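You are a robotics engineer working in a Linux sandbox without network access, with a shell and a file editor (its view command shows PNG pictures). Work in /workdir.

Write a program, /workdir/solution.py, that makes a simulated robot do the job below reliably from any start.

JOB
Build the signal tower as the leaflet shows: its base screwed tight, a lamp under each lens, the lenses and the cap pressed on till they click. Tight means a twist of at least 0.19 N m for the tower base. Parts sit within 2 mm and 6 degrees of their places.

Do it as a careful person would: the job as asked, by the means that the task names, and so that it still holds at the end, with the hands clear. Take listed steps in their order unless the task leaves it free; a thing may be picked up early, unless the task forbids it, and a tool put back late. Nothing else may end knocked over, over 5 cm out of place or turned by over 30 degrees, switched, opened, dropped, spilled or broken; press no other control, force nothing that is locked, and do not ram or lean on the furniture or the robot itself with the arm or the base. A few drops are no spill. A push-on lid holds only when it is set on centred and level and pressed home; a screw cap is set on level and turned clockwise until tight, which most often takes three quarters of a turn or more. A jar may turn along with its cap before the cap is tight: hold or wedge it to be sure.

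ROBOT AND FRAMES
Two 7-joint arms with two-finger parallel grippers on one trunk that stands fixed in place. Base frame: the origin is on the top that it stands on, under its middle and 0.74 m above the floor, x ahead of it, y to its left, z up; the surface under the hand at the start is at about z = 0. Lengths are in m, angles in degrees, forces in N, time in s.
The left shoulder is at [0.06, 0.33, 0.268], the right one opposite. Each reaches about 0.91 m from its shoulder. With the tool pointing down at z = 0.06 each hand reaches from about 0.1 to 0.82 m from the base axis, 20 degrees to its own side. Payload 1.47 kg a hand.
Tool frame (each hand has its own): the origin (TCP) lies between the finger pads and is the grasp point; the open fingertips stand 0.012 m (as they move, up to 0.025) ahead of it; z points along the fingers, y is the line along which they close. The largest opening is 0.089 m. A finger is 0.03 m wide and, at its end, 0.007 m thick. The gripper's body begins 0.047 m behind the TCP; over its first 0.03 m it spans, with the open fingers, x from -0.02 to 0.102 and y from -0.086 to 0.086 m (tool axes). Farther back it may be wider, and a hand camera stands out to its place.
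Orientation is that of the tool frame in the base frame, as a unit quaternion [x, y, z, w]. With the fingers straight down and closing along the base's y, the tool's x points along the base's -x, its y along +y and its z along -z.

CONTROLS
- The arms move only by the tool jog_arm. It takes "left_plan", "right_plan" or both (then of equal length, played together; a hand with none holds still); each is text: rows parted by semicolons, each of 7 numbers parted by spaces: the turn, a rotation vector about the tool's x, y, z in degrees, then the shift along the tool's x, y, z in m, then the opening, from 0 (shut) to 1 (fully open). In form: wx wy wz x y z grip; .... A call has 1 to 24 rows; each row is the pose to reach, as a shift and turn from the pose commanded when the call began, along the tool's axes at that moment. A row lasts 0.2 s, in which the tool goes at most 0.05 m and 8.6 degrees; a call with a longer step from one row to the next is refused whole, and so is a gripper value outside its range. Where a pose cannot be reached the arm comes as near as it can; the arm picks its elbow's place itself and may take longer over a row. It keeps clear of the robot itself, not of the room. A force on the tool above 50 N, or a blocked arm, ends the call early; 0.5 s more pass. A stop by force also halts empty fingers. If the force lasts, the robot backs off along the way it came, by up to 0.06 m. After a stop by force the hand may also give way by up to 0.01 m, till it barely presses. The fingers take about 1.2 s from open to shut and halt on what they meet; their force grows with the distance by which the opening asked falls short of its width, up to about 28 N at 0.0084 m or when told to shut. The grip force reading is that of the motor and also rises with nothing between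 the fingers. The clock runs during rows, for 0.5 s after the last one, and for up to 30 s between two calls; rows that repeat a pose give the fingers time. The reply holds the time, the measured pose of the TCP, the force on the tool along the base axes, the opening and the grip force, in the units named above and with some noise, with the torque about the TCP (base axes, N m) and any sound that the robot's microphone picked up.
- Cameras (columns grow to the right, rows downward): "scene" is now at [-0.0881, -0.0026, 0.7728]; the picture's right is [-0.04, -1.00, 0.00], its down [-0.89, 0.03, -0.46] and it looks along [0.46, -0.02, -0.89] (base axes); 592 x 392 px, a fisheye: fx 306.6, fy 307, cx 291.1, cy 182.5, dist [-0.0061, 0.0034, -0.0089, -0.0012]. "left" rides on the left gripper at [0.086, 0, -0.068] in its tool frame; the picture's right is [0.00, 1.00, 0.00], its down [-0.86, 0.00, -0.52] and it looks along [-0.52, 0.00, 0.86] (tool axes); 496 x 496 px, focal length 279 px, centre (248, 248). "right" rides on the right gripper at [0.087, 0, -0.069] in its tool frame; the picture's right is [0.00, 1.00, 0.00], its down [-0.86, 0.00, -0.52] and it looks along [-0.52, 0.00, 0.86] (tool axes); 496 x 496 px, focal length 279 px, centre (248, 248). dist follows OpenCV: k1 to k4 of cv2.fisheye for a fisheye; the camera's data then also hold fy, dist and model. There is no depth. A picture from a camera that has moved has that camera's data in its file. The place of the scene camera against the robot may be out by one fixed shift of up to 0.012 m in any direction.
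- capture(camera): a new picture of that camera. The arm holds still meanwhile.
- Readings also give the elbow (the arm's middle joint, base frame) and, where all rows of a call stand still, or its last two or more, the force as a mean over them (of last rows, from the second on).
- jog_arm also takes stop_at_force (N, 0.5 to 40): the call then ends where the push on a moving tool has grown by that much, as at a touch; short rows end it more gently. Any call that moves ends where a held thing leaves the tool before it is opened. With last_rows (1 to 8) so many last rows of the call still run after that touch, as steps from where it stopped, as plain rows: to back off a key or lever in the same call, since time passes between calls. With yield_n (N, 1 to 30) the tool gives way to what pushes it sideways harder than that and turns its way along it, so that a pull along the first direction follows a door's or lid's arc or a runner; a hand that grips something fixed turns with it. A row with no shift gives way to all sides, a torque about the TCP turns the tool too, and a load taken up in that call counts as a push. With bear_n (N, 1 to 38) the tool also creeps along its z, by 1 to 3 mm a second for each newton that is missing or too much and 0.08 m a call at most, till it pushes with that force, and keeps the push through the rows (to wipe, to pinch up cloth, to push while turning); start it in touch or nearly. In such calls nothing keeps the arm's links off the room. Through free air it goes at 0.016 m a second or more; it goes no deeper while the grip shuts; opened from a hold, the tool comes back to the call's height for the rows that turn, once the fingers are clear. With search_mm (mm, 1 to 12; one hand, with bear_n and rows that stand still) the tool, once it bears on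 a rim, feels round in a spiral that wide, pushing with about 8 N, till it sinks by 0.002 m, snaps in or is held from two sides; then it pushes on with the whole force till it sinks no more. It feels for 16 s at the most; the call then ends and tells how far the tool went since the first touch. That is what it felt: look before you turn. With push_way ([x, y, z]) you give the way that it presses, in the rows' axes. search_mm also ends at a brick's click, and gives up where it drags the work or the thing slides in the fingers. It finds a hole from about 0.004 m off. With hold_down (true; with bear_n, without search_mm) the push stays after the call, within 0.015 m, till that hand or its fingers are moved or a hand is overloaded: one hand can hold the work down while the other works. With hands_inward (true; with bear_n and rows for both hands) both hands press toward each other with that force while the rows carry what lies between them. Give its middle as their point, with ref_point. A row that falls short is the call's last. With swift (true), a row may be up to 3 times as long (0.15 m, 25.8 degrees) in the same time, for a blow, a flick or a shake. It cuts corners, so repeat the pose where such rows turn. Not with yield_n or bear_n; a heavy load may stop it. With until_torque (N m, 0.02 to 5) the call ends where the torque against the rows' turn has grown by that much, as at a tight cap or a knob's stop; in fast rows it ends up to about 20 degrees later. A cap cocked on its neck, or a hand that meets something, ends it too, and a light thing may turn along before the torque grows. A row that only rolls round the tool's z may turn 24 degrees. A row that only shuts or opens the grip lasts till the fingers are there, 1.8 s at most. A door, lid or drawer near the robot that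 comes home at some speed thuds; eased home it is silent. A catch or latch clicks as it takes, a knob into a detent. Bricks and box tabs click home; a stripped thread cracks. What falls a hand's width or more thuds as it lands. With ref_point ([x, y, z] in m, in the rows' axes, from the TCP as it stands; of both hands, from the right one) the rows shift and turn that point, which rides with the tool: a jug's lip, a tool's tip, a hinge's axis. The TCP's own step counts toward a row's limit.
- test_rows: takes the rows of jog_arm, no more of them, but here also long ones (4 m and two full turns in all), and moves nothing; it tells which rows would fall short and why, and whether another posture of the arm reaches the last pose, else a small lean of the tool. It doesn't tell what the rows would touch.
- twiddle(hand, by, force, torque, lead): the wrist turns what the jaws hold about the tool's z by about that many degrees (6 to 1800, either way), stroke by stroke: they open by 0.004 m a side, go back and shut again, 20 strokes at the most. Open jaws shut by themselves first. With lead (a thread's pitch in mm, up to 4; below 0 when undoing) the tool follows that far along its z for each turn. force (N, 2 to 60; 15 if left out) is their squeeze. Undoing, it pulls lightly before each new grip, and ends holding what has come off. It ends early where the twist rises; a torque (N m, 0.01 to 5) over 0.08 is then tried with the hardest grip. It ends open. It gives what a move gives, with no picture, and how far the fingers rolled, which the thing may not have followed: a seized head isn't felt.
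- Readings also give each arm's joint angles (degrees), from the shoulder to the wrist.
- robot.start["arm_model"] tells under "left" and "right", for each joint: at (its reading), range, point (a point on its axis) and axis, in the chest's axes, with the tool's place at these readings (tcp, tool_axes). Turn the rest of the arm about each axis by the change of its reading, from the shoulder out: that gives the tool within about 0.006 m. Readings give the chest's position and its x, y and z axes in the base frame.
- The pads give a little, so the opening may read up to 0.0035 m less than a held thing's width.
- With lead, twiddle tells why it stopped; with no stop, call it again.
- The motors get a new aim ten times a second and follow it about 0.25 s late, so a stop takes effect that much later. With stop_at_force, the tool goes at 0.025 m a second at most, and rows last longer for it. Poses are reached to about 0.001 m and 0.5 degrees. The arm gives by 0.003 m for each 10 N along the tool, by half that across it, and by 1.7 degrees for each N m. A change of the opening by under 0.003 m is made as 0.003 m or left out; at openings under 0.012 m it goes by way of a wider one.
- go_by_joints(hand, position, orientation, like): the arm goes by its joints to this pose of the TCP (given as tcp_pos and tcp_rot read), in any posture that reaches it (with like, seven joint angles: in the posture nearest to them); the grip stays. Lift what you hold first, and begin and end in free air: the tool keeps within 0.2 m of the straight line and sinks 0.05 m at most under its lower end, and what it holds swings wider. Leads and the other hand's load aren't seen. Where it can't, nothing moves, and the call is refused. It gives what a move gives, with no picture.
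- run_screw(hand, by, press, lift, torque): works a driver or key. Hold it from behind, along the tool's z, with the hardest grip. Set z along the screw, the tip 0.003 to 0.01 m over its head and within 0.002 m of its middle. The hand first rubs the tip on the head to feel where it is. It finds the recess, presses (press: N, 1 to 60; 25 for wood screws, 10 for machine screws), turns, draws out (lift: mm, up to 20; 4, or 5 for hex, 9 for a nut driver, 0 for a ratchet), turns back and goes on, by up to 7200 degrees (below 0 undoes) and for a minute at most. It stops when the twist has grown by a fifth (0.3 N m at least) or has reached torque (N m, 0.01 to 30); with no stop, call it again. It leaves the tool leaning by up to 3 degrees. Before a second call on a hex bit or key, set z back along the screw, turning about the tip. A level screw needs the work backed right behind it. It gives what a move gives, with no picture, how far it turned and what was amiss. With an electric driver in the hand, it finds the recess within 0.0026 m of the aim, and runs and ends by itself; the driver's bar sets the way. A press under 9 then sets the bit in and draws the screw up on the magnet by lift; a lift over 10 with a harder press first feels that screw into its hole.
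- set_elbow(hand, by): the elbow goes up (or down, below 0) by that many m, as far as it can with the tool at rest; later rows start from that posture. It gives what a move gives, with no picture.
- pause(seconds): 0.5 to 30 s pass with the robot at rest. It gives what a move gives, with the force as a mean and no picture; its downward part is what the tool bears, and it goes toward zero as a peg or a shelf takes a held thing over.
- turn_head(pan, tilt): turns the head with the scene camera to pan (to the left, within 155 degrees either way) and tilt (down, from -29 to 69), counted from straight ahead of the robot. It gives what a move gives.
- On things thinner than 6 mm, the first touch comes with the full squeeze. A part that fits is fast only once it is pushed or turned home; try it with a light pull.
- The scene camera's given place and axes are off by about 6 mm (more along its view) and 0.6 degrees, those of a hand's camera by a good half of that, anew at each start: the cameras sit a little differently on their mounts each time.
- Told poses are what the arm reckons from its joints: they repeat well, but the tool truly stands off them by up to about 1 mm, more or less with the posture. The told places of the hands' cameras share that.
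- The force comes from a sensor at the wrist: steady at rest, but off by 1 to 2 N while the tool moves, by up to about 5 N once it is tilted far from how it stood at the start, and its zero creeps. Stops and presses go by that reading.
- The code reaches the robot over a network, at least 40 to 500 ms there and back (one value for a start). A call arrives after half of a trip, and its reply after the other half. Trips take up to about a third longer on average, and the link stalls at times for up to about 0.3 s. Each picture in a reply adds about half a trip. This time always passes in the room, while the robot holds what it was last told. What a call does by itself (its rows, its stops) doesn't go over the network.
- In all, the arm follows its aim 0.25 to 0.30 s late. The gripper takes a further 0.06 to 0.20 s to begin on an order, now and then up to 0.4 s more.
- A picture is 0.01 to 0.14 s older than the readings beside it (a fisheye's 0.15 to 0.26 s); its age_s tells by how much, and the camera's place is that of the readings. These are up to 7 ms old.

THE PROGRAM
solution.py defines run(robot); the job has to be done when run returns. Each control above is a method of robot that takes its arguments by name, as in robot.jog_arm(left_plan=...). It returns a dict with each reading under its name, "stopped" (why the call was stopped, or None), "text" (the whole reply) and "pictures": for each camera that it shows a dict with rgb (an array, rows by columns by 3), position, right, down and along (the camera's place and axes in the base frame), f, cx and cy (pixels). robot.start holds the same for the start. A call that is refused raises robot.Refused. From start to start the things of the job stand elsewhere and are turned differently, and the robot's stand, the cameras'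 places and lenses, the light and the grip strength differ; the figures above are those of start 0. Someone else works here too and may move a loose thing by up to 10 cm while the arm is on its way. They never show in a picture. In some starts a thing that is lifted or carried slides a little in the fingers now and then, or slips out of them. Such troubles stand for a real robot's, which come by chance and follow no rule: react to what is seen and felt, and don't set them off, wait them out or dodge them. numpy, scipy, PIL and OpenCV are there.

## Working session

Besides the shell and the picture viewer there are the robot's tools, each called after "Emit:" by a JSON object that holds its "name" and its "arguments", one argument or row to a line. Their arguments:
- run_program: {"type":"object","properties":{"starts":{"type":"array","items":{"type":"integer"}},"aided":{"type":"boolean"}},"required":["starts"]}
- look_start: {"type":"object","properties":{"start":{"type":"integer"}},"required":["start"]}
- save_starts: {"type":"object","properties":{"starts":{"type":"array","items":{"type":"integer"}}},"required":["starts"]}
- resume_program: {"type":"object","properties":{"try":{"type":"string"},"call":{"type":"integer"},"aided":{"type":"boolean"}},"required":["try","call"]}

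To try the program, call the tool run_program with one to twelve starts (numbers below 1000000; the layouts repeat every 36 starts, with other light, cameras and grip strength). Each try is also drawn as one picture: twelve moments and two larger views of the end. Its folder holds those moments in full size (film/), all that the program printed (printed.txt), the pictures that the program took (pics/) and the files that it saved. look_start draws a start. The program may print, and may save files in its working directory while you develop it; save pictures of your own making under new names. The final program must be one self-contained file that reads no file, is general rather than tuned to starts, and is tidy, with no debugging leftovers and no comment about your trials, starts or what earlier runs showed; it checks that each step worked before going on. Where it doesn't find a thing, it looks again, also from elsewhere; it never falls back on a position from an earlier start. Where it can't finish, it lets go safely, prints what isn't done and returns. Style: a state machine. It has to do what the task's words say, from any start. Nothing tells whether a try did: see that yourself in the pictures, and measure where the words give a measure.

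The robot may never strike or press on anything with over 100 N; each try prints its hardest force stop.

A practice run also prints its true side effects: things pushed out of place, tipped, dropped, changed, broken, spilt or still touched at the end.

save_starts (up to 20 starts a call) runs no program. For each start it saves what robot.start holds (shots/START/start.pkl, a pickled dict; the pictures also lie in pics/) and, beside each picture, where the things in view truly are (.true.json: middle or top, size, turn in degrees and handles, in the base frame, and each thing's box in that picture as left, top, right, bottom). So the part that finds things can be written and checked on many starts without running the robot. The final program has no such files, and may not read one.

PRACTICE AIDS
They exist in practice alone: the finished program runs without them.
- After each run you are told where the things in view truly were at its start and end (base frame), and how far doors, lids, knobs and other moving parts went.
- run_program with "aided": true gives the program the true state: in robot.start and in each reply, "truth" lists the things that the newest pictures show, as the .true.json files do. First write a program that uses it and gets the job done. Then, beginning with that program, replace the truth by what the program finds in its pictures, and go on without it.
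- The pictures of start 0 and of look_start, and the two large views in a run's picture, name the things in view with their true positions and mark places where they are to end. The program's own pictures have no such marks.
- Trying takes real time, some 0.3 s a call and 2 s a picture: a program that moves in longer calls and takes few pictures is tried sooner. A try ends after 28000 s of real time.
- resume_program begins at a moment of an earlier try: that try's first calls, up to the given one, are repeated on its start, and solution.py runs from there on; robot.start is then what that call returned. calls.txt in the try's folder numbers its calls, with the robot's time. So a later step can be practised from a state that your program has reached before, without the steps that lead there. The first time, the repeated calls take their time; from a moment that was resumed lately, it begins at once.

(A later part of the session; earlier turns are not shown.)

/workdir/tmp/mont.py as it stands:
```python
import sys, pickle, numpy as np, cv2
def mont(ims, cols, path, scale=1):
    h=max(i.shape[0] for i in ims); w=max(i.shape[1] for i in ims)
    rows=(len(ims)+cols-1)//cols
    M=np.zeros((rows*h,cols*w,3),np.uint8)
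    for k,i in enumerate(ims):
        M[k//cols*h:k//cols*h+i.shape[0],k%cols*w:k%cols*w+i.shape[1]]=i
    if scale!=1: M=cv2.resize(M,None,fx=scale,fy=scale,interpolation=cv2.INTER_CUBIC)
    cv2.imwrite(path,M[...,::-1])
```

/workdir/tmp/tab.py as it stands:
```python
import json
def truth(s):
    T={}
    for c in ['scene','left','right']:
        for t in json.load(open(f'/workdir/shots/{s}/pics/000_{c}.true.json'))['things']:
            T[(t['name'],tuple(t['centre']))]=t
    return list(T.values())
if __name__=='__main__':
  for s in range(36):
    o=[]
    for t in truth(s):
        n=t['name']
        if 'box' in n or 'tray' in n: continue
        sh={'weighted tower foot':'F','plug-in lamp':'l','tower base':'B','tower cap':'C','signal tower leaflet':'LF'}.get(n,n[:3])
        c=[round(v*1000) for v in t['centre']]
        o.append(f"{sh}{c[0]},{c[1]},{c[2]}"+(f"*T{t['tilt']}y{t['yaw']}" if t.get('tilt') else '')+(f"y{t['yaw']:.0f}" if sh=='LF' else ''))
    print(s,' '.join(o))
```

Emit:
{"name": "run_program", "arguments": {
  "starts": [2,4,8,13,22,29],
  "aided": true
}}

```text
start 2: the program ran to its end; ended at 68 s after 52 calls; force stops 0; side effects: none; picture: runs/012_start2/film.png
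truly, at the start (base frame, m): weighted tower foot middle [0.317, 0.037, 0.017], turned 64.0 degrees; plug-in lamp middle [0.322, 0.384, 0.009], turned -10.0 degrees; plug-in lamp middle [0.254, 0.198, 0.02], turned -149.0 degrees; plug-in lamp middle [0.372, 0.362, 0.016], turned 43.0 degrees; plug-in lamp middle [0.405, 0.208, 0.02], turned -90.0 degrees; tower base middle [0.254, 0.265, 0.024], turned -101.0 degrees; green lens middle [0.344, -0.201, 0.026], turned 107.0 degrees; blue lens middle [0.428, -0.234, 0.022], turned 136.0 degrees; orange lens middle [0.256, -0.217, 0.026], turned -4.0 degrees; red lens middle [0.248, -0.123, 0.026], turned 111.0 degrees; tower cap middle [0.387, 0.294, 0.014], turned -159.0 degrees; lamp tray middle [0.321, 0.25, 0.007], turned -90.0 degrees; signal tower leaflet middle [0.56, 0.074, 0.133], turned -90.0 degrees; box of terminals middle [0.748, -0.119, 0.215], turned -90.0 degrees; lens tray middle [0.291, -0.17, 0.006], turned -90.0 degrees; box of terminals middle [0.748, -0.117, 0.165], turned -91.0 degrees
truly, at the end (base frame, m): weighted tower foot middle [0.317, 0.037, 0.017], turned 64.0 degrees; plug-in lamp middle [0.322, 0.384, 0.009], turned -10.0 degrees; plug-in lamp middle [0.372, 0.362, 0.016], turned 43.0 degrees; plug-in lamp middle [0.405, 0.208, 0.02], turned -90.0 degrees; tower base middle [0.254, 0.265, 0.024], turned -101.0 degrees; green lens middle [0.344, -0.201, 0.026], turned 107.0 degrees; blue lens middle [0.428, -0.234, 0.022], turned 136.0 degrees; orange lens middle [0.256, -0.217, 0.026], turned -4.0 degrees; red lens middle [0.248, -0.123, 0.026], turned 111.0 degrees; tower cap middle [0.387, 0.294, 0.014], turned -159.0 degrees; lamp tray middle [0.321, 0.25, 0.007], turned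 -90.0 degrees; orange work t-shirt middle [0.273, 0.569, 0.04], its own corners (two of the hem, then the upper outer ends) [[0.151, 0.572, 0.002], [0.282, 0.581, 0.002], [0.176, 0.456, 0.009], [0.188, 0.633, 0.001]], the middle of its top edge [0.388, 0.543, 0.005], 14% lying open; lens tray middle [0.291, -0.17, 0.006], turned -90.0 degrees; signal tower leaflet middle [0.56, 0.074, 0.133], turned -90.0 degrees; box of wall plugs middle [0.743, -0.433, 0.26], turned -90.0 degrees

start 4: the program ran to its end; ended at 89 s after 52 calls; force stops 0; side effects: none; picture: runs/012_start4/film.png
truly, at the start (base frame, m): weighted tower foot middle [0.217, 0.001, 0.017], turned 51.0 degrees; plug-in lamp middle [0.369, 0.177, 0.02], turned 76.0 degrees; plug-in lamp middle [0.206, 0.147, 0.02], turned -12.0 degrees; plug-in lamp middle [0.353, 0.313, 0.016], turned 146.0 degrees; plug-in lamp middle [0.413, 0.334, 0.009], turned -1.0 degrees; tower base middle [0.166, 0.235, 0.02], turned 0.0 degrees; green lens middle [0.332, -0.261, 0.026], turned 90.0 degrees; blue lens middle [0.25, -0.179, 0.026], turned 90.0 degrees; orange lens middle [0.332, -0.179, 0.026], turned 90.0 degrees; red lens middle [0.25, -0.261, 0.026], turned 90.0 degrees; tower cap middle [0.408, 0.235, 0.014], turned 175.0 degrees; signal tower leaflet middle [0.558, 0.02, 0.133], turned -90.0 degrees; lens tray middle [0.291, -0.22, 0.006], turned -90.0 degrees; lamp tray middle [0.321, 0.2, 0.007], turned -90.0 degrees; box of crimp lugs middle [0.738, -0.015, 0.2], turned -91.0 degrees; box of terminals middle [0.748, -0.169, 0.215], turned -90.0 degrees
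truly, at the end (base frame, m): weighted tower foot middle [0.217, 0.001, 0.017], turned 51.0 degrees; plug-in lamp middle [0.369, 0.177, 0.02], turned 76.0 degrees; plug-in lamp middle [0.206, 0.147, 0.02], turned -12.0 degrees; plug-in lamp middle [0.353, 0.313, 0.016], turned 146.0 degrees; plug-in lamp middle [0.413, 0.334, 0.009], turned -1.0 degrees; tower base middle [0.166, 0.235, 0.02], turned 0.0 degrees; green lens middle [0.332, -0.261, 0.026], turned 90.0 degrees; blue lens middle [0.25, -0.179, 0.026], turned 90.0 degrees; orange lens middle [0.332, -0.179, 0.026], turned 90.0 degrees; red lens middle [0.25, -0.261, 0.026], turned 90.0 degrees; tower cap middle [0.408, 0.235, 0.014], turned 175.0 degrees; orange work t-shirt middle [0.273, 0.519, 0.04], its own corners (two of the hem, then the upper outer ends) [[0.152, 0.522, 0.002], [0.282, 0.531, 0.002], [0.175, 0.406, 0.009], [0.188, 0.583, 0.001]], the middle of its top edge [0.388, 0.493, 0.005], 14% lying open; lens tray middle [0.291, -0.22, 0.006], turned -90.0 degrees; lamp tray middle [0.321, 0.2, 0.007], turned -90.0 degrees

start 8: the program ran to its end; ended at 77 s after 52 calls; force stops 0; side effects: none; picture: runs/012_start8/film.png
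truly, at the start (base frame, m): weighted tower foot middle [0.192, 0.092, 0.017], turned 124.0 degrees; plug-in lamp middle [0.327, 0.303, 0.02], turned 143.0 degrees; plug-in lamp middle [0.247, 0.274, 0.02], turned -30.0 degrees; plug-in lamp middle [0.303, 0.349, 0.02], turned 96.0 degrees; plug-in lamp middle [0.33, 0.413, 0.016], turned 42.0 degrees; tower base middle [0.227, 0.417, 0.02], turned 109.0 degrees; green lens middle [0.332, -0.161, 0.026], turned 90.0 degrees; blue lens middle [0.415, -0.175, 0.022], turned -99.0 degrees; orange lens middle [0.332, -0.079, 0.026], turned 90.0 degrees; red lens middle [0.256, -0.127, 0.026], turned -103.0 degrees; tower cap middle [0.384, 0.342, 0.014], turned 86.0 degrees; signal tower leaflet middle [0.569, 0.079, 0.133], turned -91.0 degrees; box of terminals middle [0.748, -0.069, 0.215], turned -90.0 degrees; box of crimp lugs middle [0.738, 0.085, 0.2], turned -91.0 degrees; box of crimp lugs middle [0.832, 0.086, 0.2], turned -91.0 degrees; box of wood screws middle [0.733, 0.226, 0.17], turned -91.0 degrees
truly, at the end (base frame, m): weighted tower foot middle [0.192, 0.092, 0.017], turned 124.0 degrees; plug-in lamp middle [0.327, 0.303, 0.02], turned 143.0 degrees; plug-in lamp middle [0.33, 0.413, 0.016], turned 42.0 degrees; green lens middle [0.332, -0.161, 0.026], turned 90.0 degrees; blue lens middle [0.415, -0.175, 0.022], turned -99.0 degrees; orange lens middle [0.332, -0.079, 0.026], turned 90.0 degrees; red lens middle [0.256, -0.127, 0.026], turned -103.0 degrees; tower cap middle [0.384, 0.342, 0.014], turned 86.0 degrees; lamp tray middle [0.321, 0.3, 0.007], turned -90.0 degrees; orange work t-shirt middle [0.273, 0.619, 0.04], its own corners (two of the hem, then the upper outer ends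) [[0.151, 0.622, 0.002], [0.282, 0.631, 0.002], [0.175, 0.506, 0.009], [0.188, 0.683, 0.001]], the middle of its top edge [0.388, 0.593, 0.005], 14% lying open; lens tray middle [0.291, -0.12, 0.006], turned -90.0 degrees; signal tower leaflet middle [0.569, 0.079, 0.133], turned -91.0 degrees; box of wall plugs middle [0.743, -0.383, 0.26], turned -90.0 degrees

start 13: the program ran to its end; ended at 85 s after 52 calls; force stops 0; side effects: none; picture: runs/012_start13/film.png
truly, at the start (base frame, m): weighted tower foot middle [0.2, 0.053, 0.017], turned -167.0 degrees; plug-in lamp middle [0.209, 0.239, 0.02], turned -155.0 degrees; plug-in lamp middle [0.277, 0.36, 0.016], turned -103.0 degrees; plug-in lamp middle [0.256, 0.217, 0.02], turned -119.0 degrees; plug-in lamp middle [0.254, 0.291, 0.02], turned 59.0 degrees; tower base middle [0.167, 0.304, 0.024], turned -4.0 degrees; green lens middle [0.355, -0.158, 0.022], turned -141.0 degrees; blue lens middle [0.195, -0.139, 0.026], turned -161.0 degrees; orange lens middle [0.282, -0.129, 0.026], turned 90.0 degrees; red lens middle [0.2, -0.211, 0.026], turned 90.0 degrees; tower cap middle [0.318, 0.258, 0.014], turned 91.0 degrees; box of wall plugs middle [0.693, -0.436, 0.18], turned -91.0 degrees; box of wall plugs middle [0.693, -0.433, 0.26], turned -90.0 degrees; box of terminals middle [0.698, -0.119, 0.215], turned -90.0 degrees; box of terminals middle [0.698, -0.117, 0.165], turned -91.0 degrees; box of terminals middle [0.698, -0.582, 0.165], turned -91.0 degrees
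truly, at the end (base frame, m): weighted tower foot middle [0.29, 0.063, 0.017], turned -167.0 degrees; plug-in lamp middle [0.209, 0.239, 0.02], turned -155.0 degrees; plug-in lamp middle [0.277, 0.36, 0.016], turned -103.0 degrees; plug-in lamp middle [0.256, 0.217, 0.02], turned -119.0 degrees; plug-in lamp middle [0.254, 0.291, 0.02], turned 59.0 degrees; tower base middle [0.167, 0.304, 0.024], turned -4.0 degrees; green lens middle [0.355, -0.158, 0.022], turned -141.0 degrees; blue lens middle [0.195, -0.139, 0.026], turned -161.0 degrees; orange lens middle [0.282, -0.129, 0.026], turned 90.0 degrees; red lens middle [0.2, -0.211, 0.026], turned 90.0 degrees; tower cap middle [0.318, 0.258, 0.014], turned 91.0 degrees; lamp tray middle [0.253, 0.246, 0.007], turned -92.0 degrees; orange work t-shirt middle [0.223, 0.569, 0.04], its own corners (two of the hem, then the upper outer ends) [[0.101, 0.572, 0.002], [0.232, 0.581, 0.002], [0.125, 0.456, 0.009], [0.138, 0.633, 0.001]], the middle of its top edge [0.338, 0.543, 0.005], 14% lying open; lens tray middle [0.241, -0.17, 0.006], turned -90.0 degrees; box of wall plugs middle [0.693, -0.433, 0.26], turned -90.0 degrees; box of wall plugs middle [0.693, -0.436, 0.18], turned -91.0 degrees

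start 22: the program ran to its end; ended at 81 s after 52 calls; force stops 0; side effects: none; picture: runs/012_start22/film.png
truly, at the start (base frame, m): weighted tower foot middle [0.343, -0.024, 0.017], turned 130.0 degrees; plug-in lamp middle [0.389, 0.331, 0.009], turned -169.0 degrees; plug-in lamp middle [0.274, 0.166, 0.02], turned -156.0 degrees; plug-in lamp middle [0.352, 0.184, 0.02], turned -60.0 degrees; plug-in lamp middle [0.398, 0.188, 0.02], turned 173.0 degrees; tower base middle [0.149, 0.209, 0.02], turned -63.0 degrees; green lens middle [0.31, -0.273, 0.026], turned 94.0 degrees; blue lens middle [0.416, -0.207, 0.022], turned -11.0 degrees; orange lens middle [0.243, -0.173, 0.026], turned -103.0 degrees; red lens middle [0.235, -0.269, 0.026], turned -148.0 degrees; tower cap middle [0.338, 0.248, 0.014], turned -80.0 degrees; signal tower leaflet middle [0.561, -0.01, 0.133], turned -90.0 degrees; lamp tray middle [0.321, 0.2, 0.007], turned -90.0 degrees; lens tray middle [0.291, -0.22, 0.006], turned -90.0 degrees; box of terminals middle [0.748, -0.169, 0.215], turned -90.0 degrees; box of crimp lugs middle [0.738, -0.015, 0.2], turned -91.0 degrees
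truly, at the end (base frame, m): weighted tower foot middle [0.343, -0.024, 0.017], turned 130.0 degrees; plug-in lamp middle [0.389, 0.331, 0.009], turned -169.0 degrees; plug-in lamp middle [0.274, 0.166, 0.02], turned -156.0 degrees; plug-in lamp middle [0.352, 0.184, 0.02], turned -60.0 degrees; plug-in lamp middle [0.398, 0.188, 0.02], turned 173.0 degrees; tower base middle [0.149, 0.209, 0.02], turned -63.0 degrees; green lens middle [0.31, -0.273, 0.026], turned 94.0 degrees; blue lens middle [0.416, -0.207, 0.022], turned -11.0 degrees; orange lens middle [0.243, -0.173, 0.026], turned -103.0 degrees; red lens middle [0.235, -0.269, 0.026], turned -148.0 degrees; tower cap middle [0.338, 0.248, 0.014], turned -80.0 degrees; orange work t-shirt middle [0.273, 0.519, 0.04], its own corners (two of the hem, then the upper outer ends) [[0.151, 0.522, 0.002], [0.282, 0.531, 0.002], [0.175, 0.406, 0.009], [0.187, 0.583, 0.001]], the middle of its top edge [0.388, 0.493, 0.005], 14% lying open; lens tray middle [0.291, -0.22, 0.006], turned -90.0 degrees; lamp tray middle [0.321, 0.2, 0.007], turned -90.0 degrees

start 29: the program ran to its end; ended at 97 s after 52 calls; force stops 0; side effects: none; picture: runs/012_start29/film.png
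truly, at the start (base frame, m): weighted tower foot middle [0.347, -0.019, 0.017], turned 1.0 degrees; plug-in lamp middle [0.389, 0.314, 0.016], turned -159.0 degrees; plug-in lamp middle [0.3, 0.269, 0.02], turned 113.0 degrees; plug-in lamp middle [0.374, 0.179, 0.02], turned -91.0 degrees; plug-in lamp middle [0.208, 0.194, 0.02], turned 63.0 degrees; tower base middle [0.225, 0.314, 0.02], turned 121.0 degrees; green lens middle [0.407, -0.228, 0.022], turned -87.0 degrees; blue lens middle [0.25, -0.179, 0.026], turned 90.0 degrees; orange lens middle [0.332, -0.179, 0.026], turned 90.0 degrees; red lens middle [0.304, -0.268, 0.026], turned 41.0 degrees; tower cap middle [0.366, 0.236, 0.014], turned 90.0 degrees; lamp tray middle [0.321, 0.2, 0.007], turned -90.0 degrees; signal tower leaflet middle [0.561, -0.01, 0.133], turned -90.0 degrees; box of terminals middle [0.748, -0.169, 0.215], turned -90.0 degrees; lens tray middle [0.291, -0.22, 0.006], turned -90.0 degrees; box of wood screws middle [0.733, 0.126, 0.17], turned -91.0 degrees
truly, at the end (base frame, m): weighted tower foot middle [0.347, -0.019, 0.017], turned 1.0 degrees; plug-in lamp middle [0.389, 0.314, 0.016], turned -159.0 degrees; plug-in lamp middle [0.3, 0.269, 0.02], turned 113.0 degrees; plug-in lamp middle [0.374, 0.179, 0.02], turned -91.0 degrees; plug-in lamp middle [0.208, 0.194, 0.02], turned 63.0 degrees; tower base middle [0.225, 0.314, 0.02], turned 121.0 degrees; green lens middle [0.407, -0.228, 0.022], turned -87.0 degrees; blue lens middle [0.25, -0.179, 0.026], turned 90.0 degrees; orange lens middle [0.332, -0.179, 0.026], turned 90.0 degrees; red lens middle [0.304, -0.268, 0.026], turned 41.0 degrees; tower cap middle [0.366, 0.236, 0.014], turned 90.0 degrees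; orange work t-shirt middle [0.273, 0.519, 0.04], its own corners (two of the hem, then the upper outer ends) [[0.151, 0.522, 0.002], [0.282, 0.531, 0.002], [0.175, 0.406, 0.009], [0.187, 0.583, 0.001]], the middle of its top edge [0.388, 0.493, 0.005], 14% lying open; lens tray middle [0.291, -0.22, 0.006], turned -90.0 degrees; lamp tray middle [0.321, 0.2, 0.007], turned -90.0 degrees
```

```bash
cd /workdir; for s in 8 13; do echo == $s; cut -c1-230 runs/012_start$s/log.txt | sed "s/joints allow a turn about the tool's z of//"; done; grep -l "fell short\|short" runs/012_*/log.txt; python3 -c "
import sys; sys.path.insert(0,'tmp')
from mont import *
ims=[]
for s in (4,8,13):
  for n in ['left_s0','left_s1','left_s2','right_s0','right_s1']:
    ims.append(cv2.imread(f'runs/012_start{s}/d_{n}.png')[...,::-1])
mont(ims,5,'tmp/a.png',0.8)
"; grep -h '"lamp tray"' shots/13/pics/*true.json | head -c 0; python3 -c "
import sys; sys.path.insert(0,'tmp')
from tab import truth
print([(s,t['centre'],t['yaw']) for s in (10,13,25,28) for t in truth(s) if t['name']=='lamp tray'])"
```

```text
== 8
left_s0 0.0003 [-39.1, -69.2, 35.1, 140.7, 33.4, 102.2, 162.8] ["left : [360.0, -20.0]"]
left_s1 0.0008 [-58.0, -39.6, 52.8, 126.6, 26.7, 95.6, 162.4] ["left : [360.0, -70.0]"]
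left_s2 0.0007 [-49.6, -77.8, 50.2, 129.5, 51.1, 120.5, 168.6] ["left : [360.0, 0.0]"]
left_f0 0.1218 [-49.1, -78.5, 50.1, 130.1, 51.3, 120.2, 168.7] ["left hand out of reach, approached as far as the arm can: row 1 (row 1: the arm would meet the robot's body; short by 0.028 m and 2.0 degrees)", "left joints allow a
left_f1 0.0009 [-9.7, -77.2, 68.5, 158.8, 65.5, 85.7, 120.2] ["left : [360.0, -60.0]"]
left_f2 0.0005 [-5.2, -69.8, 66.6, 153.6, 60.4, 81.9, 79.1] ["left : [350.0, -100.0]"]
left_f3 0.0111 [-25.2, -115.9, 67.2, 156.0, 80.6, 122.8, 175.6] ['left hand out of reach, approached as far as the arm can: row 15 (row 15: joint 2, 7 at its end (1 is at the shoulder); short by 0.002 m and 4.0 degrees)', "left jo
left_p0 0.2348 [-33.7, -107.4, 62.3, 156.7, 71.0, 117.1, 169.4] ["left hand out of reach, approached as far as the arm can: row 2 (row 2: the arm would meet the robot's body; short by 0.022 m and 0.0 degrees)", "left joints allow 
left_p1 0.0542 [-38.6, -83.0, 64.5, 164.9, 63.7, 89.7, 155.1] ["left hand out of reach, approached as far as the arm can: row 4 (row 4: the arm would meet the robot's body; short by 0.021 m and 0.0 degrees)", "left joints allow a 
left_p2 0.0003 [-69.4, -53.5, 68.3, 157.6, 56.5, 64.0, 133.7] ["left : [360.0, -50.0]"]
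left_p3 0.0007 [-87.1, -45.3, 73.8, 151.0, 52.6, 58.6, 126.0] ["left : [340.0, -60.0]"]
left_p4 0.0005 [-70.1, -58.8, 55.8, 169.0, 51.3, 65.4, 119.7] ["left : [360.0, -50.0]"]
left_p5 0.0006 [-86.6, -46.7, 82.2, 142.4, 55.7, 61.1, 136.8] ["left : [350.0, -40.0]"]
right_s0 0.0009 [29.9, -49.1, -1.4, 144.1, -1.1, 85.0, -150.9] ["right : [260.0, -130.0]"]
right_s1 0.0008 [28.8, -21.4, -15.3, 128.7, -1.6, 86.4, -164.3] ["right : [360.0, -10.0]"]
right_s2 0.0014 [39.4, -29.7, 4.6, 136.5, 9.2, 80.7, -138.9] ["right : [360.0, -40.0]"]
right_f0 0.001 [46.6, -0.4, 26.1, 129.3, 0.3, 51.1, -107.6] ["right : [280.0, -60.0]"]
right_f1 0.0011 [44.4, 5.3, 28.2, 132.5, -3.6, 42.8, -175.0] ["right : [350.0, 0.0]"]
right_f2 0.0006 [4.6, 83.1, 102.6, 118.6, -78.0, 97.8, -175.4] ["right : [360.0, 0.0]"]
right_f3 0.0006 [-5.5, 74.3, 96.0, 126.3, -73.6, 85.5, -29.0] ["right : [240.0, -140.0]"]
right_p0 0.001 [-60.3, 89.1, 103.8, 141.4, -78.7, 97.9, -98.3] ["right : [310.0, -70.0]"]
right_p1 0.001 [-43.6, 86.3, 101.5, 132.7, -79.3, 95.7, -89.7] ["right : [360.0, -80.0]"]
== 13
left_s0 0.0005 [72.0, -57.8, -26.8, 142.7, -22.4, 91.9, -123.8] ["left : [130.0, -360.0]"]
left_s1 0.0013 [80.7, -40.3, -53.9, 127.0, -22.4, 92.8, -140.6] ["left : [100.0, -340.0]"]
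left_s2 0.0012 [88.1, -37.1, -34.0, 136.3, -11.0, 80.9, -117.1] ["left : [120.0, -360.0]"]
left_f0 0.0012 [90.9, -29.8, -27.3, 153.5, -16.1, 54.8, -103.8] ["left : [110.0, -340.0]"]
left_f1 0.0006 [104.9, -26.6, -44.0, 157.3, -26.3, 45.5, -166.9] ["left : [30.0, -360.0]"]
left_f2 0.0006 [157.8, -89.9, -69.6, 145.1, -73.1, 101.6, -175.3] ["left : [0.0, -360.0]"]
left_f3 0.0005 [141.9, -76.0, -74.4, 152.3, -70.0, 84.7, -34.9] ["left : [140.0, -250.0]"]
left_p0 0.0012 [64.1, -101.9, -59.0, 178.3, -59.8, 103.0, -37.7] ["left : [70.0, -230.0]"]
left_p1 0.0009 [70.4, -96.3, -71.6, 158.7, -74.7, 102.3, -130.1] ["left : [40.0, -360.0]"]
left_p2 0.0012 [98.9, -87.2, -71.5, 159.0, -71.6, 94.1, -101.1] ["left : [80.0, -360.0]"]
left_p3 0.0002 [80.3, -93.6, -69.7, 163.0, -71.6, 99.4, -115.9] ["left : [60.0, -360.0]"]
left_p4 0.027 [42.8, -115.4, -59.1, 181.0, -58.5, 114.9, -70.5] ['left hand out of reach, approached as far as the arm can: row 10 (row 10: joint 2, 4 at its end (1 is at the shoulder); short by 0.014 m and 7.0 degrees)', "left jo
left_p5 0.001 [97.1, -88.7, -74.4, 150.4, -75.6, 96.7, -111.4] ["left : [60.0, -330.0]"]
right_s0 0.0008 [-108.1, 57.6, 153.4, 142.8, -22.3, 91.6, -123.7] ["right : [320.0, -130.0]"]
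right_s1 0.0006 [-99.9, 40.1, 126.6, 127.2, -22.1, 92.6, -141.0] ["right : [340.0, -100.0]"]
right_s2 0.0009 [-92.6, 36.7, 146.5, 136.3, -10.6, 80.9, -117.8] ["right : [310.0, -130.0]"]
right_f0 0.0009 [-79.2, 7.3, 149.6, 135.7, -4.9, 51.1, -106.3] ["right : [280.0, -70.0]"]
right_f1 0.0004 [-19.7, 38.2, 93.0, 136.4, -47.5, 56.5, -144.9] ["right : [350.0, -40.0]"]
right_f2 0.0004 [-3.1, 84.0, 104.3, 126.0, -76.6, 97.8, -175.3] ["right : [360.0, 0.0]"]
right_f3 0.0005 [-14.2, 72.8, 97.8, 133.6, -72.3, 83.8, -30.7] ["right : [300.0, -140.0]"]
right_p0 0.0003 [-58.5, 87.5, 102.6, 137.2, -78.8, 96.6, -100.6] ["right : [320.0, -70.0]"]
right_p1 0.001 [-56.4, 87.2, 104.4, 146.6, -76.6, 95.5, -89.0] ["right : [300.0, -80.0]"]
runs/012_start13/log.txt
runs/012_start2/log.txt
runs/012_start22/log.txt
runs/012_start29/log.txt
runs/012_start4/log.txt
runs/012_start8/log.txt
[]
```

View /workdir/tmp/a.png

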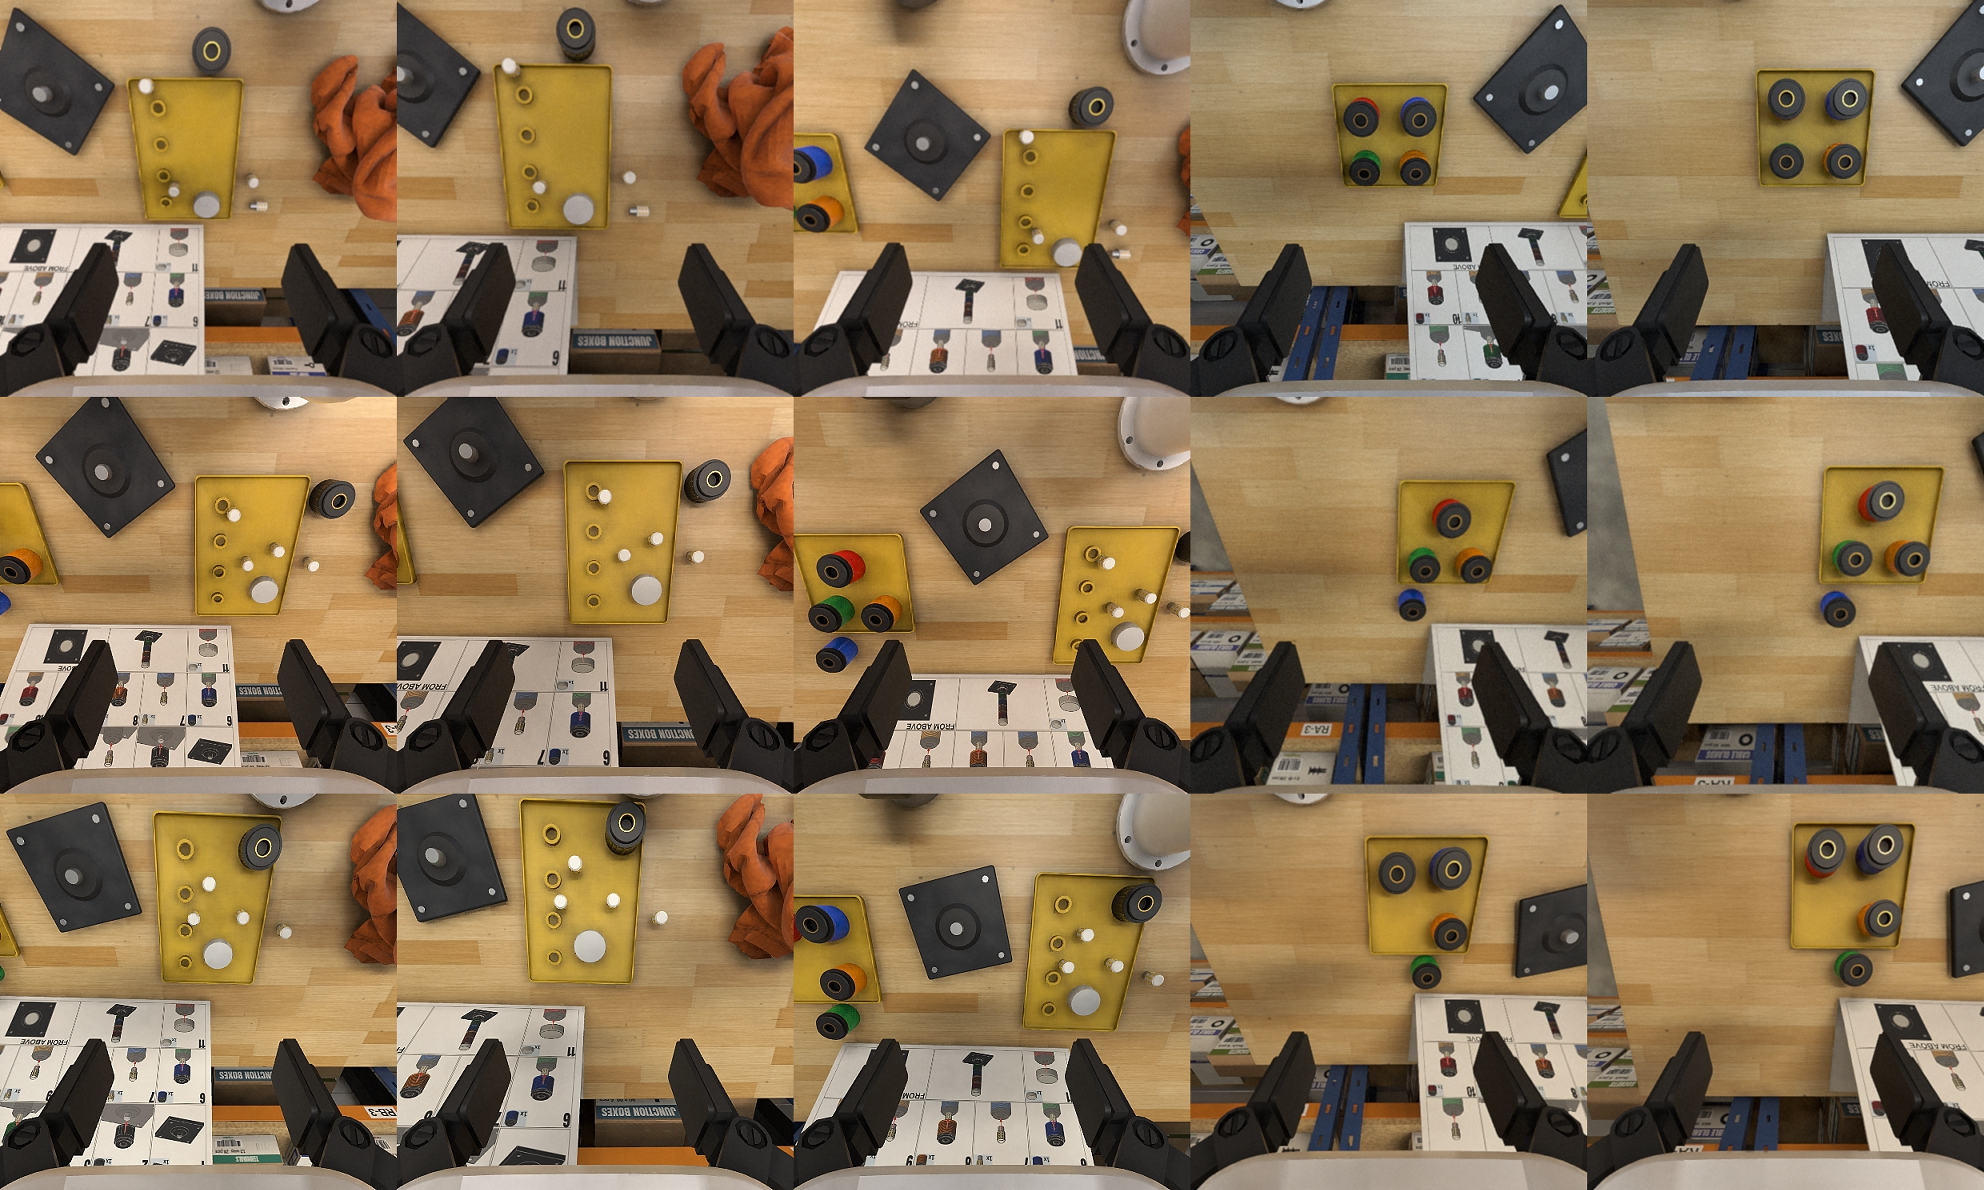

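```bash
cd /workdir
cat > tmp/kin.py <<'E'
import pickle,numpy as np
from scipy.spatial.transform import Rotation as Rot
from scipy.optimize import least_squares
M=pickle.load(open('/workdir/shots/0/start.pkl','rb'))['arm_model']
def fk(h,q):
    m=M[h]; R=np.eye(3); t=np.array([0,0,0.268]); pts=[]
    for a,p,d in zip(m['axis'],m['point'],np.radians(np.array(q)-m['at'])):
        p=np.array(p); pts.append(R@p+t)
        Q=Rot.from_rotvec(np.array(a)/np.linalg.norm(a)*d).as_matrix()
        t=t+R@(p-Q@p); R=R@Q
    return R@m['tcp']+t, R@np.array(m['tool_axes']).T, pts
def ori(psi,pitch=0):
    return Rot.from_euler('z',psi,degrees=True).as_matrix()@np.diag([1.,-1,-1])@Rot.from_euler('y',pitch,degrees=True).as_matrix()
def ik(h,p,R,q0,w=1e-5):
    lo,hi=np.array(M[h]['range']).T
    def f(q):
        a,b,_=fk(h,q); return np.r_[a-p,0.2*Rot.from_matrix(b@R.T).as_rotvec(),w*(q-q0)]
    s=least_squares(f,np.clip(q0,lo+1,hi-1),bounds=(lo,hi)); return s.x,np.linalg.norm(s.fun[:6])
if __name__=='__main__':
    np.set_printoptions(suppress=True,precision=3,linewidth=200)
    for p in [(0.167,0.304),(0.174,0.276),(0.183,0.33),(0.143,0.232),(0.22,0.31)]:
      for z in (0.034,0.10):
        for q0 in ([60,-90,-60,170,-60,100,0],[-60,-90,60,170,60,100,0],[10,0,0,170,0,0,0]):
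            q,e=ik('left',np.r_[p,z],ori(0),np.array(q0,float)); print(p,z,q.round(0),round(e,4),fk('left',q)[2][3])
    for h,s in(('left',1),('right',-1)):
      for psi in (0,-60*s,-90*s):
        q,e=ik(h,np.r_[0.33,0.3*s,0.30],ori(psi),np.array([40,-40,-20,130,-15,85,0.])); print(h,psi,q.round(0),round(e,4),fk(h,q)[2][3])
E
python3 tmp/kin.py
```

```text
(0.167, 0.304) 0.034 [  59. -116.  -88.  181.  -81.  122.   63.] 0.0372 [-0.033  0.583  0.141]
(0.167, 0.304) 0.034 [ -31. -116.   88.  181.   81.  122.  -36.] 0.0372 [-0.139  0.148  0.141]
(0.167, 0.304) 0.034 [ -31. -116.   88.  181.   81.  122.  -36.] 0.0372 [-0.139  0.148  0.141]
(0.167, 0.304) 0.1 [  62. -116.  -54.  181.  -51.  118.   64.] 0.0154 [-0.034  0.594  0.168]
(0.167, 0.304) 0.1 [ -35. -116.   54.  181.   51.  118.  -37.] 0.0154 [-0.144  0.138  0.168]
(0.167, 0.304) 0.1 [ -35. -116.   54.  181.   51.  118.  -37.] 0.0154 [-0.144  0.138  0.168]
(0.174, 0.276) 0.034 [  70. -116.  -90.  181.  -84.  120.   74.] 0.0281 [0.019 0.596 0.14 ]
(0.174, 0.276) 0.034 [ -19. -116.   90.  181.   84.  120.  -23.] 0.0281 [-0.171  0.193  0.14 ]
(0.174, 0.276) 0.034 [ -19. -116.   90.  181.   84.  120.  -23.] 0.0281 [-0.171  0.193  0.14 ]
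(0.174, 0.276) 0.1 [  74. -116.  -57.  181.  -55.  117.   75.] 0.0075 [0.024 0.607 0.165]
(0.174, 0.276) 0.1 [ -23. -116.   57.  181.   55.  117.  -24.] 0.0075 [-0.177  0.182  0.165]
(0.174, 0.276) 0.1 [ -23. -116.   57.  181.   55.  117.  -24.] 0.0075 [-0.177  0.182  0.165]
(0.183, 0.33) 0.034 [  45. -116.  -90.  181.  -83.  121.   48.] 0.0299 [-0.09   0.553  0.14 ]
(0.183, 0.33) 0.034 [ -45. -116.   90.  181.   83.  121.  -48.] 0.0299 [-0.09   0.107  0.14 ]
(0.183, 0.33) 0.034 [  45. -116.  -90.  181.  -83.  121.   48.] 0.0299 [-0.09   0.553  0.14 ]
(0.183, 0.33) 0.1 [  48. -116.  -56.  181.  -54.  117.   50.] 0.0091 [-0.091  0.565  0.166]
(0.183, 0.33) 0.1 [ -48. -116.   56.  181.   54.  117.  -50.] 0.0091 [-0.091  0.095  0.166]
(0.183, 0.33) 0.1 [  48. -116.  -56.  181.  -54.  117.   50.] 0.0091 [-0.091  0.565  0.166]
(0.143, 0.232) 0.034 [  94. -116.  -90.  181.  -85.  120.   98.] 0.0268 [0.132 0.589 0.14 ]
(0.143, 0.232) 0.034 [   5. -116.   90.  181.   85.  120.    2.] 0.0268 [-0.207  0.301  0.139]
(0.143, 0.232) 0.034 [   5. -116.   90.  181.   85.  120.    2.] 0.0268 [-0.207  0.301  0.139]
(0.143, 0.232) 0.1 [  98. -116.  -57.  181.  -56.  116.   99.] 0.0064 [0.142 0.597 0.165]
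(0.143, 0.232) 0.1 [   1. -116.   57.  181.   56.  116.    0.] 0.0064 [-0.217  0.293  0.165]
(0.143, 0.232) 0.1 [   1. -116.   57.  181.   56.  116.    0.] 0.0064 [-0.217  0.293  0.165]
(0.22, 0.31) 0.034 [  52. -112.  -92.  181.  -90.  114.   53.] 0.0081 [-0.067  0.574  0.155]
(0.22, 0.31) 0.034 [ -37. -112.   92.  181.   90.  114.  -39.] 0.0081 [-0.123  0.124  0.155]
(0.22, 0.31) 0.034 [  52. -112.  -92.  181.  -90.  113.   53.] 0.0081 [-0.068  0.576  0.159]
(0.22, 0.31) 0.1 [ 46. -90. -52. 180. -52.  90.  46.] 0.0 [-0.113  0.571  0.298]
(0.22, 0.31) 0.1 [-36. -96.  56. 180.  56.  96. -36.] 0.0 [-0.152  0.121  0.269]
(0.22, 0.31) 0.1 [ 41. -85. -48. 181. -48.  85.  42.] 0.0001 [-0.131  0.55   0.327]
left 0 [ 31. -44. -18. 140. -12.  83.  20.] 0.0 [-0.075  0.431  0.514]
left -60 [ 48. -49. -28. 139. -21.  86. -30.] 0.0 [-0.049  0.488  0.496]
left -90 [ 57. -53. -33. 139. -26.  89. -54.] 0.0 [-0.029  0.519  0.48 ]
right 0 [ 31. -44. -17. 140. -12.  83.  20.] 0.0 [-0.075 -0.431  0.514]
right 60 [ 48. -49. -28. 139. -21.  86. -30.] 0.0 [-0.049 -0.488  0.496]
right 90 [ 57. -53. -33. 139. -26.  89. -54.] 0.0 [-0.029 -0.519  0.48 ]
```

```bash
cd /workdir; cat > tmp/k2.py <<'E'
from kin import *
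np.set_printoptions(suppress=True,precision=3,linewidth=200)
rng=np.random.default_rng(0)
for h,p,psi,pit in [('left',(0.167,0.304,0.034),0,0),('left',(0.143,0.232,0.034),-50,0),('right',(0.167,0.304,0.034),0,0),('right',(0.143,0.232,0.034),0,0)]:
    print(h,p)
    lo,hi=np.array(M[h]['range']).T; n=0
    for k in range(30):
        q,e=ik(h,np.array(p),ori(psi,pit),rng.uniform(lo,hi)*0.8,1e-6)
        if e<1e-3 and n<6: n+=1; P=fk(h,q)[2]; print('  ',q.round(0),P[3],P[5])
for r in (0.17,0.18,0.19,0.2,0.22,0.24,0.26):
    q,e=ik('left',np.array([0.06+r,0.33,0.036]),ori(0),np.array([30,-50,-20,160,-20,80,0.])); print(r,q.round(0),round(e,4),fk('left',q)[2][3])
E
cd tmp; python3 k2.py
```

```text
left (0.167, 0.304, 0.034)
   [ 95. -39. -54. 179. 127. -40. -86.] [0.117 0.486 0.515] [0.162 0.228 0.281]
   [-79.  47. 121. 180. 120. -46. -79.] [0.141 0.512 0.489] [0.152 0.23  0.281]
   [ -70.  -41.   56.  179. -125.  -41.  111.] [0.042 0.156 0.509] [0.194 0.375 0.281]
   [ 107.   46. -121.  180. -121.  -46.  106.] [0.048 0.132 0.49 ] [0.188 0.377 0.281]
   [ -74.  -48.   60.  181. -120.  -47.  105.] [0.05  0.126 0.485] [0.187 0.377 0.281]
left (0.143, 0.232, 0.034)
   [-164.   12. -154.  168. -167.  -24.  160.] [0.038 0.312 0.564] [0.209 0.194 0.281]
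   [-41.  44. 116. 177. 118. -46. -95.] [0.234 0.418 0.493] [0.089 0.179 0.281]
   [139. -43. -64. 177. 119. -45. -96.] [0.23  0.417 0.497] [0.09  0.178 0.281]
   [ 132.   69. -104.  180. -104.  -69.   82.] [-0.08   0.095  0.386] [0.194 0.289 0.281]
   [ -51.   30.  124.  174.  132.  -34. -111.] [0.17  0.398 0.536] [0.106 0.166 0.281]
   [-40.  47. 114. 177. 117. -48. -93.] [0.244 0.42  0.484] [0.087 0.18  0.281]
right (0.167, 0.304, 0.034)
   [-61. -68. 117.  77.  60.  71.  52.] [-0.034 -0.062  0.358] [0.12  0.244 0.281]
   [84. 47. -5. 81.  5. 52. 78.] [ 0.09  -0.082  0.43 ] [0.151 0.23  0.281]
   [ 65.  49.  21.  81. -20.  54.  91.] [ 0.149 -0.092  0.424] [0.169 0.228 0.281]
   [-61. -69. 116.  77.  62.  72.  51.] [-0.036 -0.062  0.353] [0.12  0.245 0.281]
   [123.  79. -78.  76.  76.  81.  48.] [-0.053 -0.059  0.314] [0.117 0.247 0.281]
   [-88. -48. 164.  81.  15.  53.  72.] [ 0.065 -0.078  0.427] [0.144 0.232 0.281]
right (0.143, 0.232, 0.034)
   [-50. -55. 119. 101.  56.  60.  48.] [-0.071 -0.106  0.414] [0.093 0.175 0.281]
   [ 65.  35.  19. 104. -16.  43.  92.] [ 0.134 -0.134  0.479] [0.146 0.156 0.281]
   [ -80.  -93.   80.   44.  -81.  -95. -124.] [ 0.06  -0.032  0.263] [0.185 0.295 0.281]
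   [ 70.  74.  42.  40. 138. -76. -83.] [ 0.124 -0.042  0.31 ] [0.134 0.307 0.281]
   [ 63.  93. 100.  44.  81. -95. -73.] [ 0.146 -0.045  0.263] [0.121 0.305 0.281]
   [125.  49. -52. 102.  47.  54.  53.] [-0.045 -0.109  0.437] [0.097 0.171 0.281]
0.17 [  45. -109.  -90.  181.  -90.  109.   46.] 0.0028 [-0.101  0.562  0.173]
0.18 [ 41. -68. -73. 181. -73.  67.  42.] 0.0 [-0.109  0.54   0.394]
0.19 [ 32. -46. -56. 181. -56.  45.  33.] 0.0 [-0.078  0.467  0.493]
0.2 [ 22. -35. -37. 181. -38.  34.  23.] 0.0 [-0.052  0.408  0.532]
0.22 [ 18. -27. -27. 178. -25.  28.  16.] 0.0 [-0.018  0.379  0.551]
0.24 [ 21. -21. -28. 174. -23.  26.  15.] 0.0 [0.01  0.375 0.558]
0.26 [ 23. -17. -29. 171. -19.  25.  13.] 0.0 [0.034 0.369 0.562]
```

```bash
cd /workdir
cat > tmp/col.py <<'E'
import pickle,numpy as np,cv2,glob
from mont import mont
np.set_printoptions(suppress=True,precision=2,linewidth=220)
def proj(p,P):
    d=np.array(P)-p['position']; z=d@p['along']; return np.stack([d@p['right']/z*p['f']+p['cx']-.5,d@p['down']/z*p['f']+p['cy']-.5],-1)
def col(p,P):
    u,v=proj(p,P).round().astype(int)
    if not(2<u<494 and 2<v<290): return None
    return np.median(p['rgb'][v-1:v+2,u-1:u+2].reshape(-1,3),0)
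for s in (2,4,8,13,22,29):
    T=pickle.load(open(f'../runs/012_start{s}/truth.pkl','rb'))
    for n in ('left_s0','left_s2','left_p2','right_s0','right_p1'):
        p=pickle.load(open(f'../runs/012_start{s}/d_{n}.pkl','rb'))['pic']
        im=p['rgb'][:290].reshape(-1,3).astype(float)+1
        sat=1-im[:,2]/im[:,0]; w=np.median(im[(sat>0.25)&(sat<0.65)&(im[:,1]/im[:,0]>0.65)],0)
        o=f'{s} {n} wood {w} '
        for nm,off in (('plug-in lamp',[0,0,0.016]),('tower cap',[0,0,0.01]),('weighted tower foot',[0.045,0,-0.005]),('lamp tray',[0,0,0]),('lens tray',[0,0,0])):
            for t in T:
                if t['name']==nm and not t.get('tilt'):
                    c=col(p,np.array(t['centre'])+off)
                    if c is not None: o+=f" {nm[-4:]}{(c/w)}"; break
        print(o)
ims=[]
for s,n,nm in [(2,'left_p0','tower base'),(2,'left_p1','tower cap'),(2,'left_p2',None),(2,'left_p3',None),(22,'left_p2',None),(22,'left_p3',None),(29,'right_p0',None),(29,'left_f3',None)]:
    ims.append(pickle.load(open(f'../runs/012_start{s}/d_{n}.pkl','rb'))['pic']['rgb'][40:300,118:378])
mont(ims,4,'a.png',1.8)
E
cd tmp; python3 col.py
```

```text
2 left_s0 wood [148. 123.  84.]  lamp[1.24 1.5  2.12]  cap[0.99 1.2  1.73] foot[0.24 0.28 0.43] tray[1.01 1.   0.43]
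2 left_s2 wood [177. 150. 106.]  lamp[1.14 1.35 1.86] foot[0.2  0.24 0.35] tray[0.88 0.86 0.4 ] tray[0.94 0.91 0.37]
2 left_p2 wood [141. 117.  80.]  lamp[1.27 1.52 2.14]  cap[1.11 1.33 1.9 ] tray[1.19 1.18 0.56]
2 right_s0 wood [184. 145.  95.]  foot[0.28 0.33 0.47] tray[0.97 0.95 0.46]
2 right_p1 wood [151. 118.  74.]  tray[1.04 1.03 0.47]
4 left_s0 wood [178. 142.  98.]  lamp[1.05 1.25 1.7 ]  cap[0.93 1.1  1.56] foot[0.34 0.4  0.59] tray[1.06 1.04 0.46]
4 left_s2 wood [181. 148. 107.]  lamp[1.3  1.52 2.01] foot[0.3  0.34 0.49] tray[0.99 0.95 0.4 ] tray[1.   0.95 0.44]
4 left_p2 wood [169. 135.  92.]  lamp[1.27 1.5  2.09]  cap[1.15 1.35 1.9 ] tray[1.31 1.28 0.6 ]
4 right_s0 wood [160. 138.  99.]  foot[0.32 0.38 0.58] tray[0.93 0.91 0.48]
4 right_p1 wood [143. 119.  73.]  tray[0.96 0.97 0.64]
8 left_s0 wood [182. 143.  93.]  lamp[1.3  1.53 2.19]  cap[1.12 1.32 1.89] foot[0.31 0.36 0.55]
8 left_s2 wood [169. 135.  91.]  lamp[1.39 1.63 2.25] foot[0.33 0.39 0.56]
8 left_p2 wood [197. 154. 101.]  lamp[1.03 1.21 1.71]  cap[0.64 0.76 1.08]
8 right_s0 wood [165. 137.  91.] 
8 right_p1 wood [184.  152.  102.5] 
13 left_s0 wood [176. 143.  94.]  lamp[1.42 1.71 2.4 ]  cap[1.14 1.38 2.01] foot[0.31 0.38 0.59]
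13 left_s2 wood [168. 139.  95.]  lamp[0.96 0.96 0.56]  cap[0.92 1.1  1.55] foot[0.3  0.37 0.55]
13 left_p2 wood [159. 129.  68.]  lamp[1.02 1.03 1.1 ]  cap[1.01 1.2  2.16]
13 right_s0 wood [169. 131.  83.]  foot[0.33 0.4  0.61]
13 right_p1 wood [168. 130.  79.] 
22 left_s0 wood [180. 145.  98.]  lamp[1.24 1.49 2.07]  cap[0.95 1.14 1.62] foot[0.24 0.29 0.44] tray[0.96 0.94 0.41]
22 left_s2 wood [182. 150. 105.]  lamp[1.18 1.39 1.9 ]  cap[1.1  1.3  1.77] tray[1.04 1.01 0.47] tray[1.02 0.97 0.42]
22 left_p2 wood [172. 139.  82.]  lamp[1.19 1.41 2.24]  cap[1.13 1.35 2.15] tray[1.08 1.07 0.76]
22 right_s0 wood [165. 132.  87.]  foot[0.25 0.3  0.44] tray[0.99 0.97 0.49]
22 right_p1 wood [180. 143.  94.]  tray[0.97 0.94 0.39]
29 left_s0 wood [179. 140.  93.]  lamp[1.15 1.36 1.94]  cap[0.92 1.12 1.62] foot[0.25 0.31 0.46] tray[1.01 1.01 0.47]
29 left_s2 wood [201. 161. 114.]  lamp[1.08 1.27 1.7 ] tray[0.93 0.91 0.41] tray[0.88 0.81 0.35]
29 left_p2 wood [181. 143.  80.]  lamp[1.22 1.44 2.4 ]  cap[1.1  1.31 2.21] tray[1.14 1.13 0.89]
29 right_s0 wood [169. 140.  98.]  foot[0.27 0.34 0.48] tray[0.93 0.88 0.47]
29 right_p1 wood [149. 119.  68.]  foot[0.33 0.4  0.72] tray[1.08 1.08 0.78]
```

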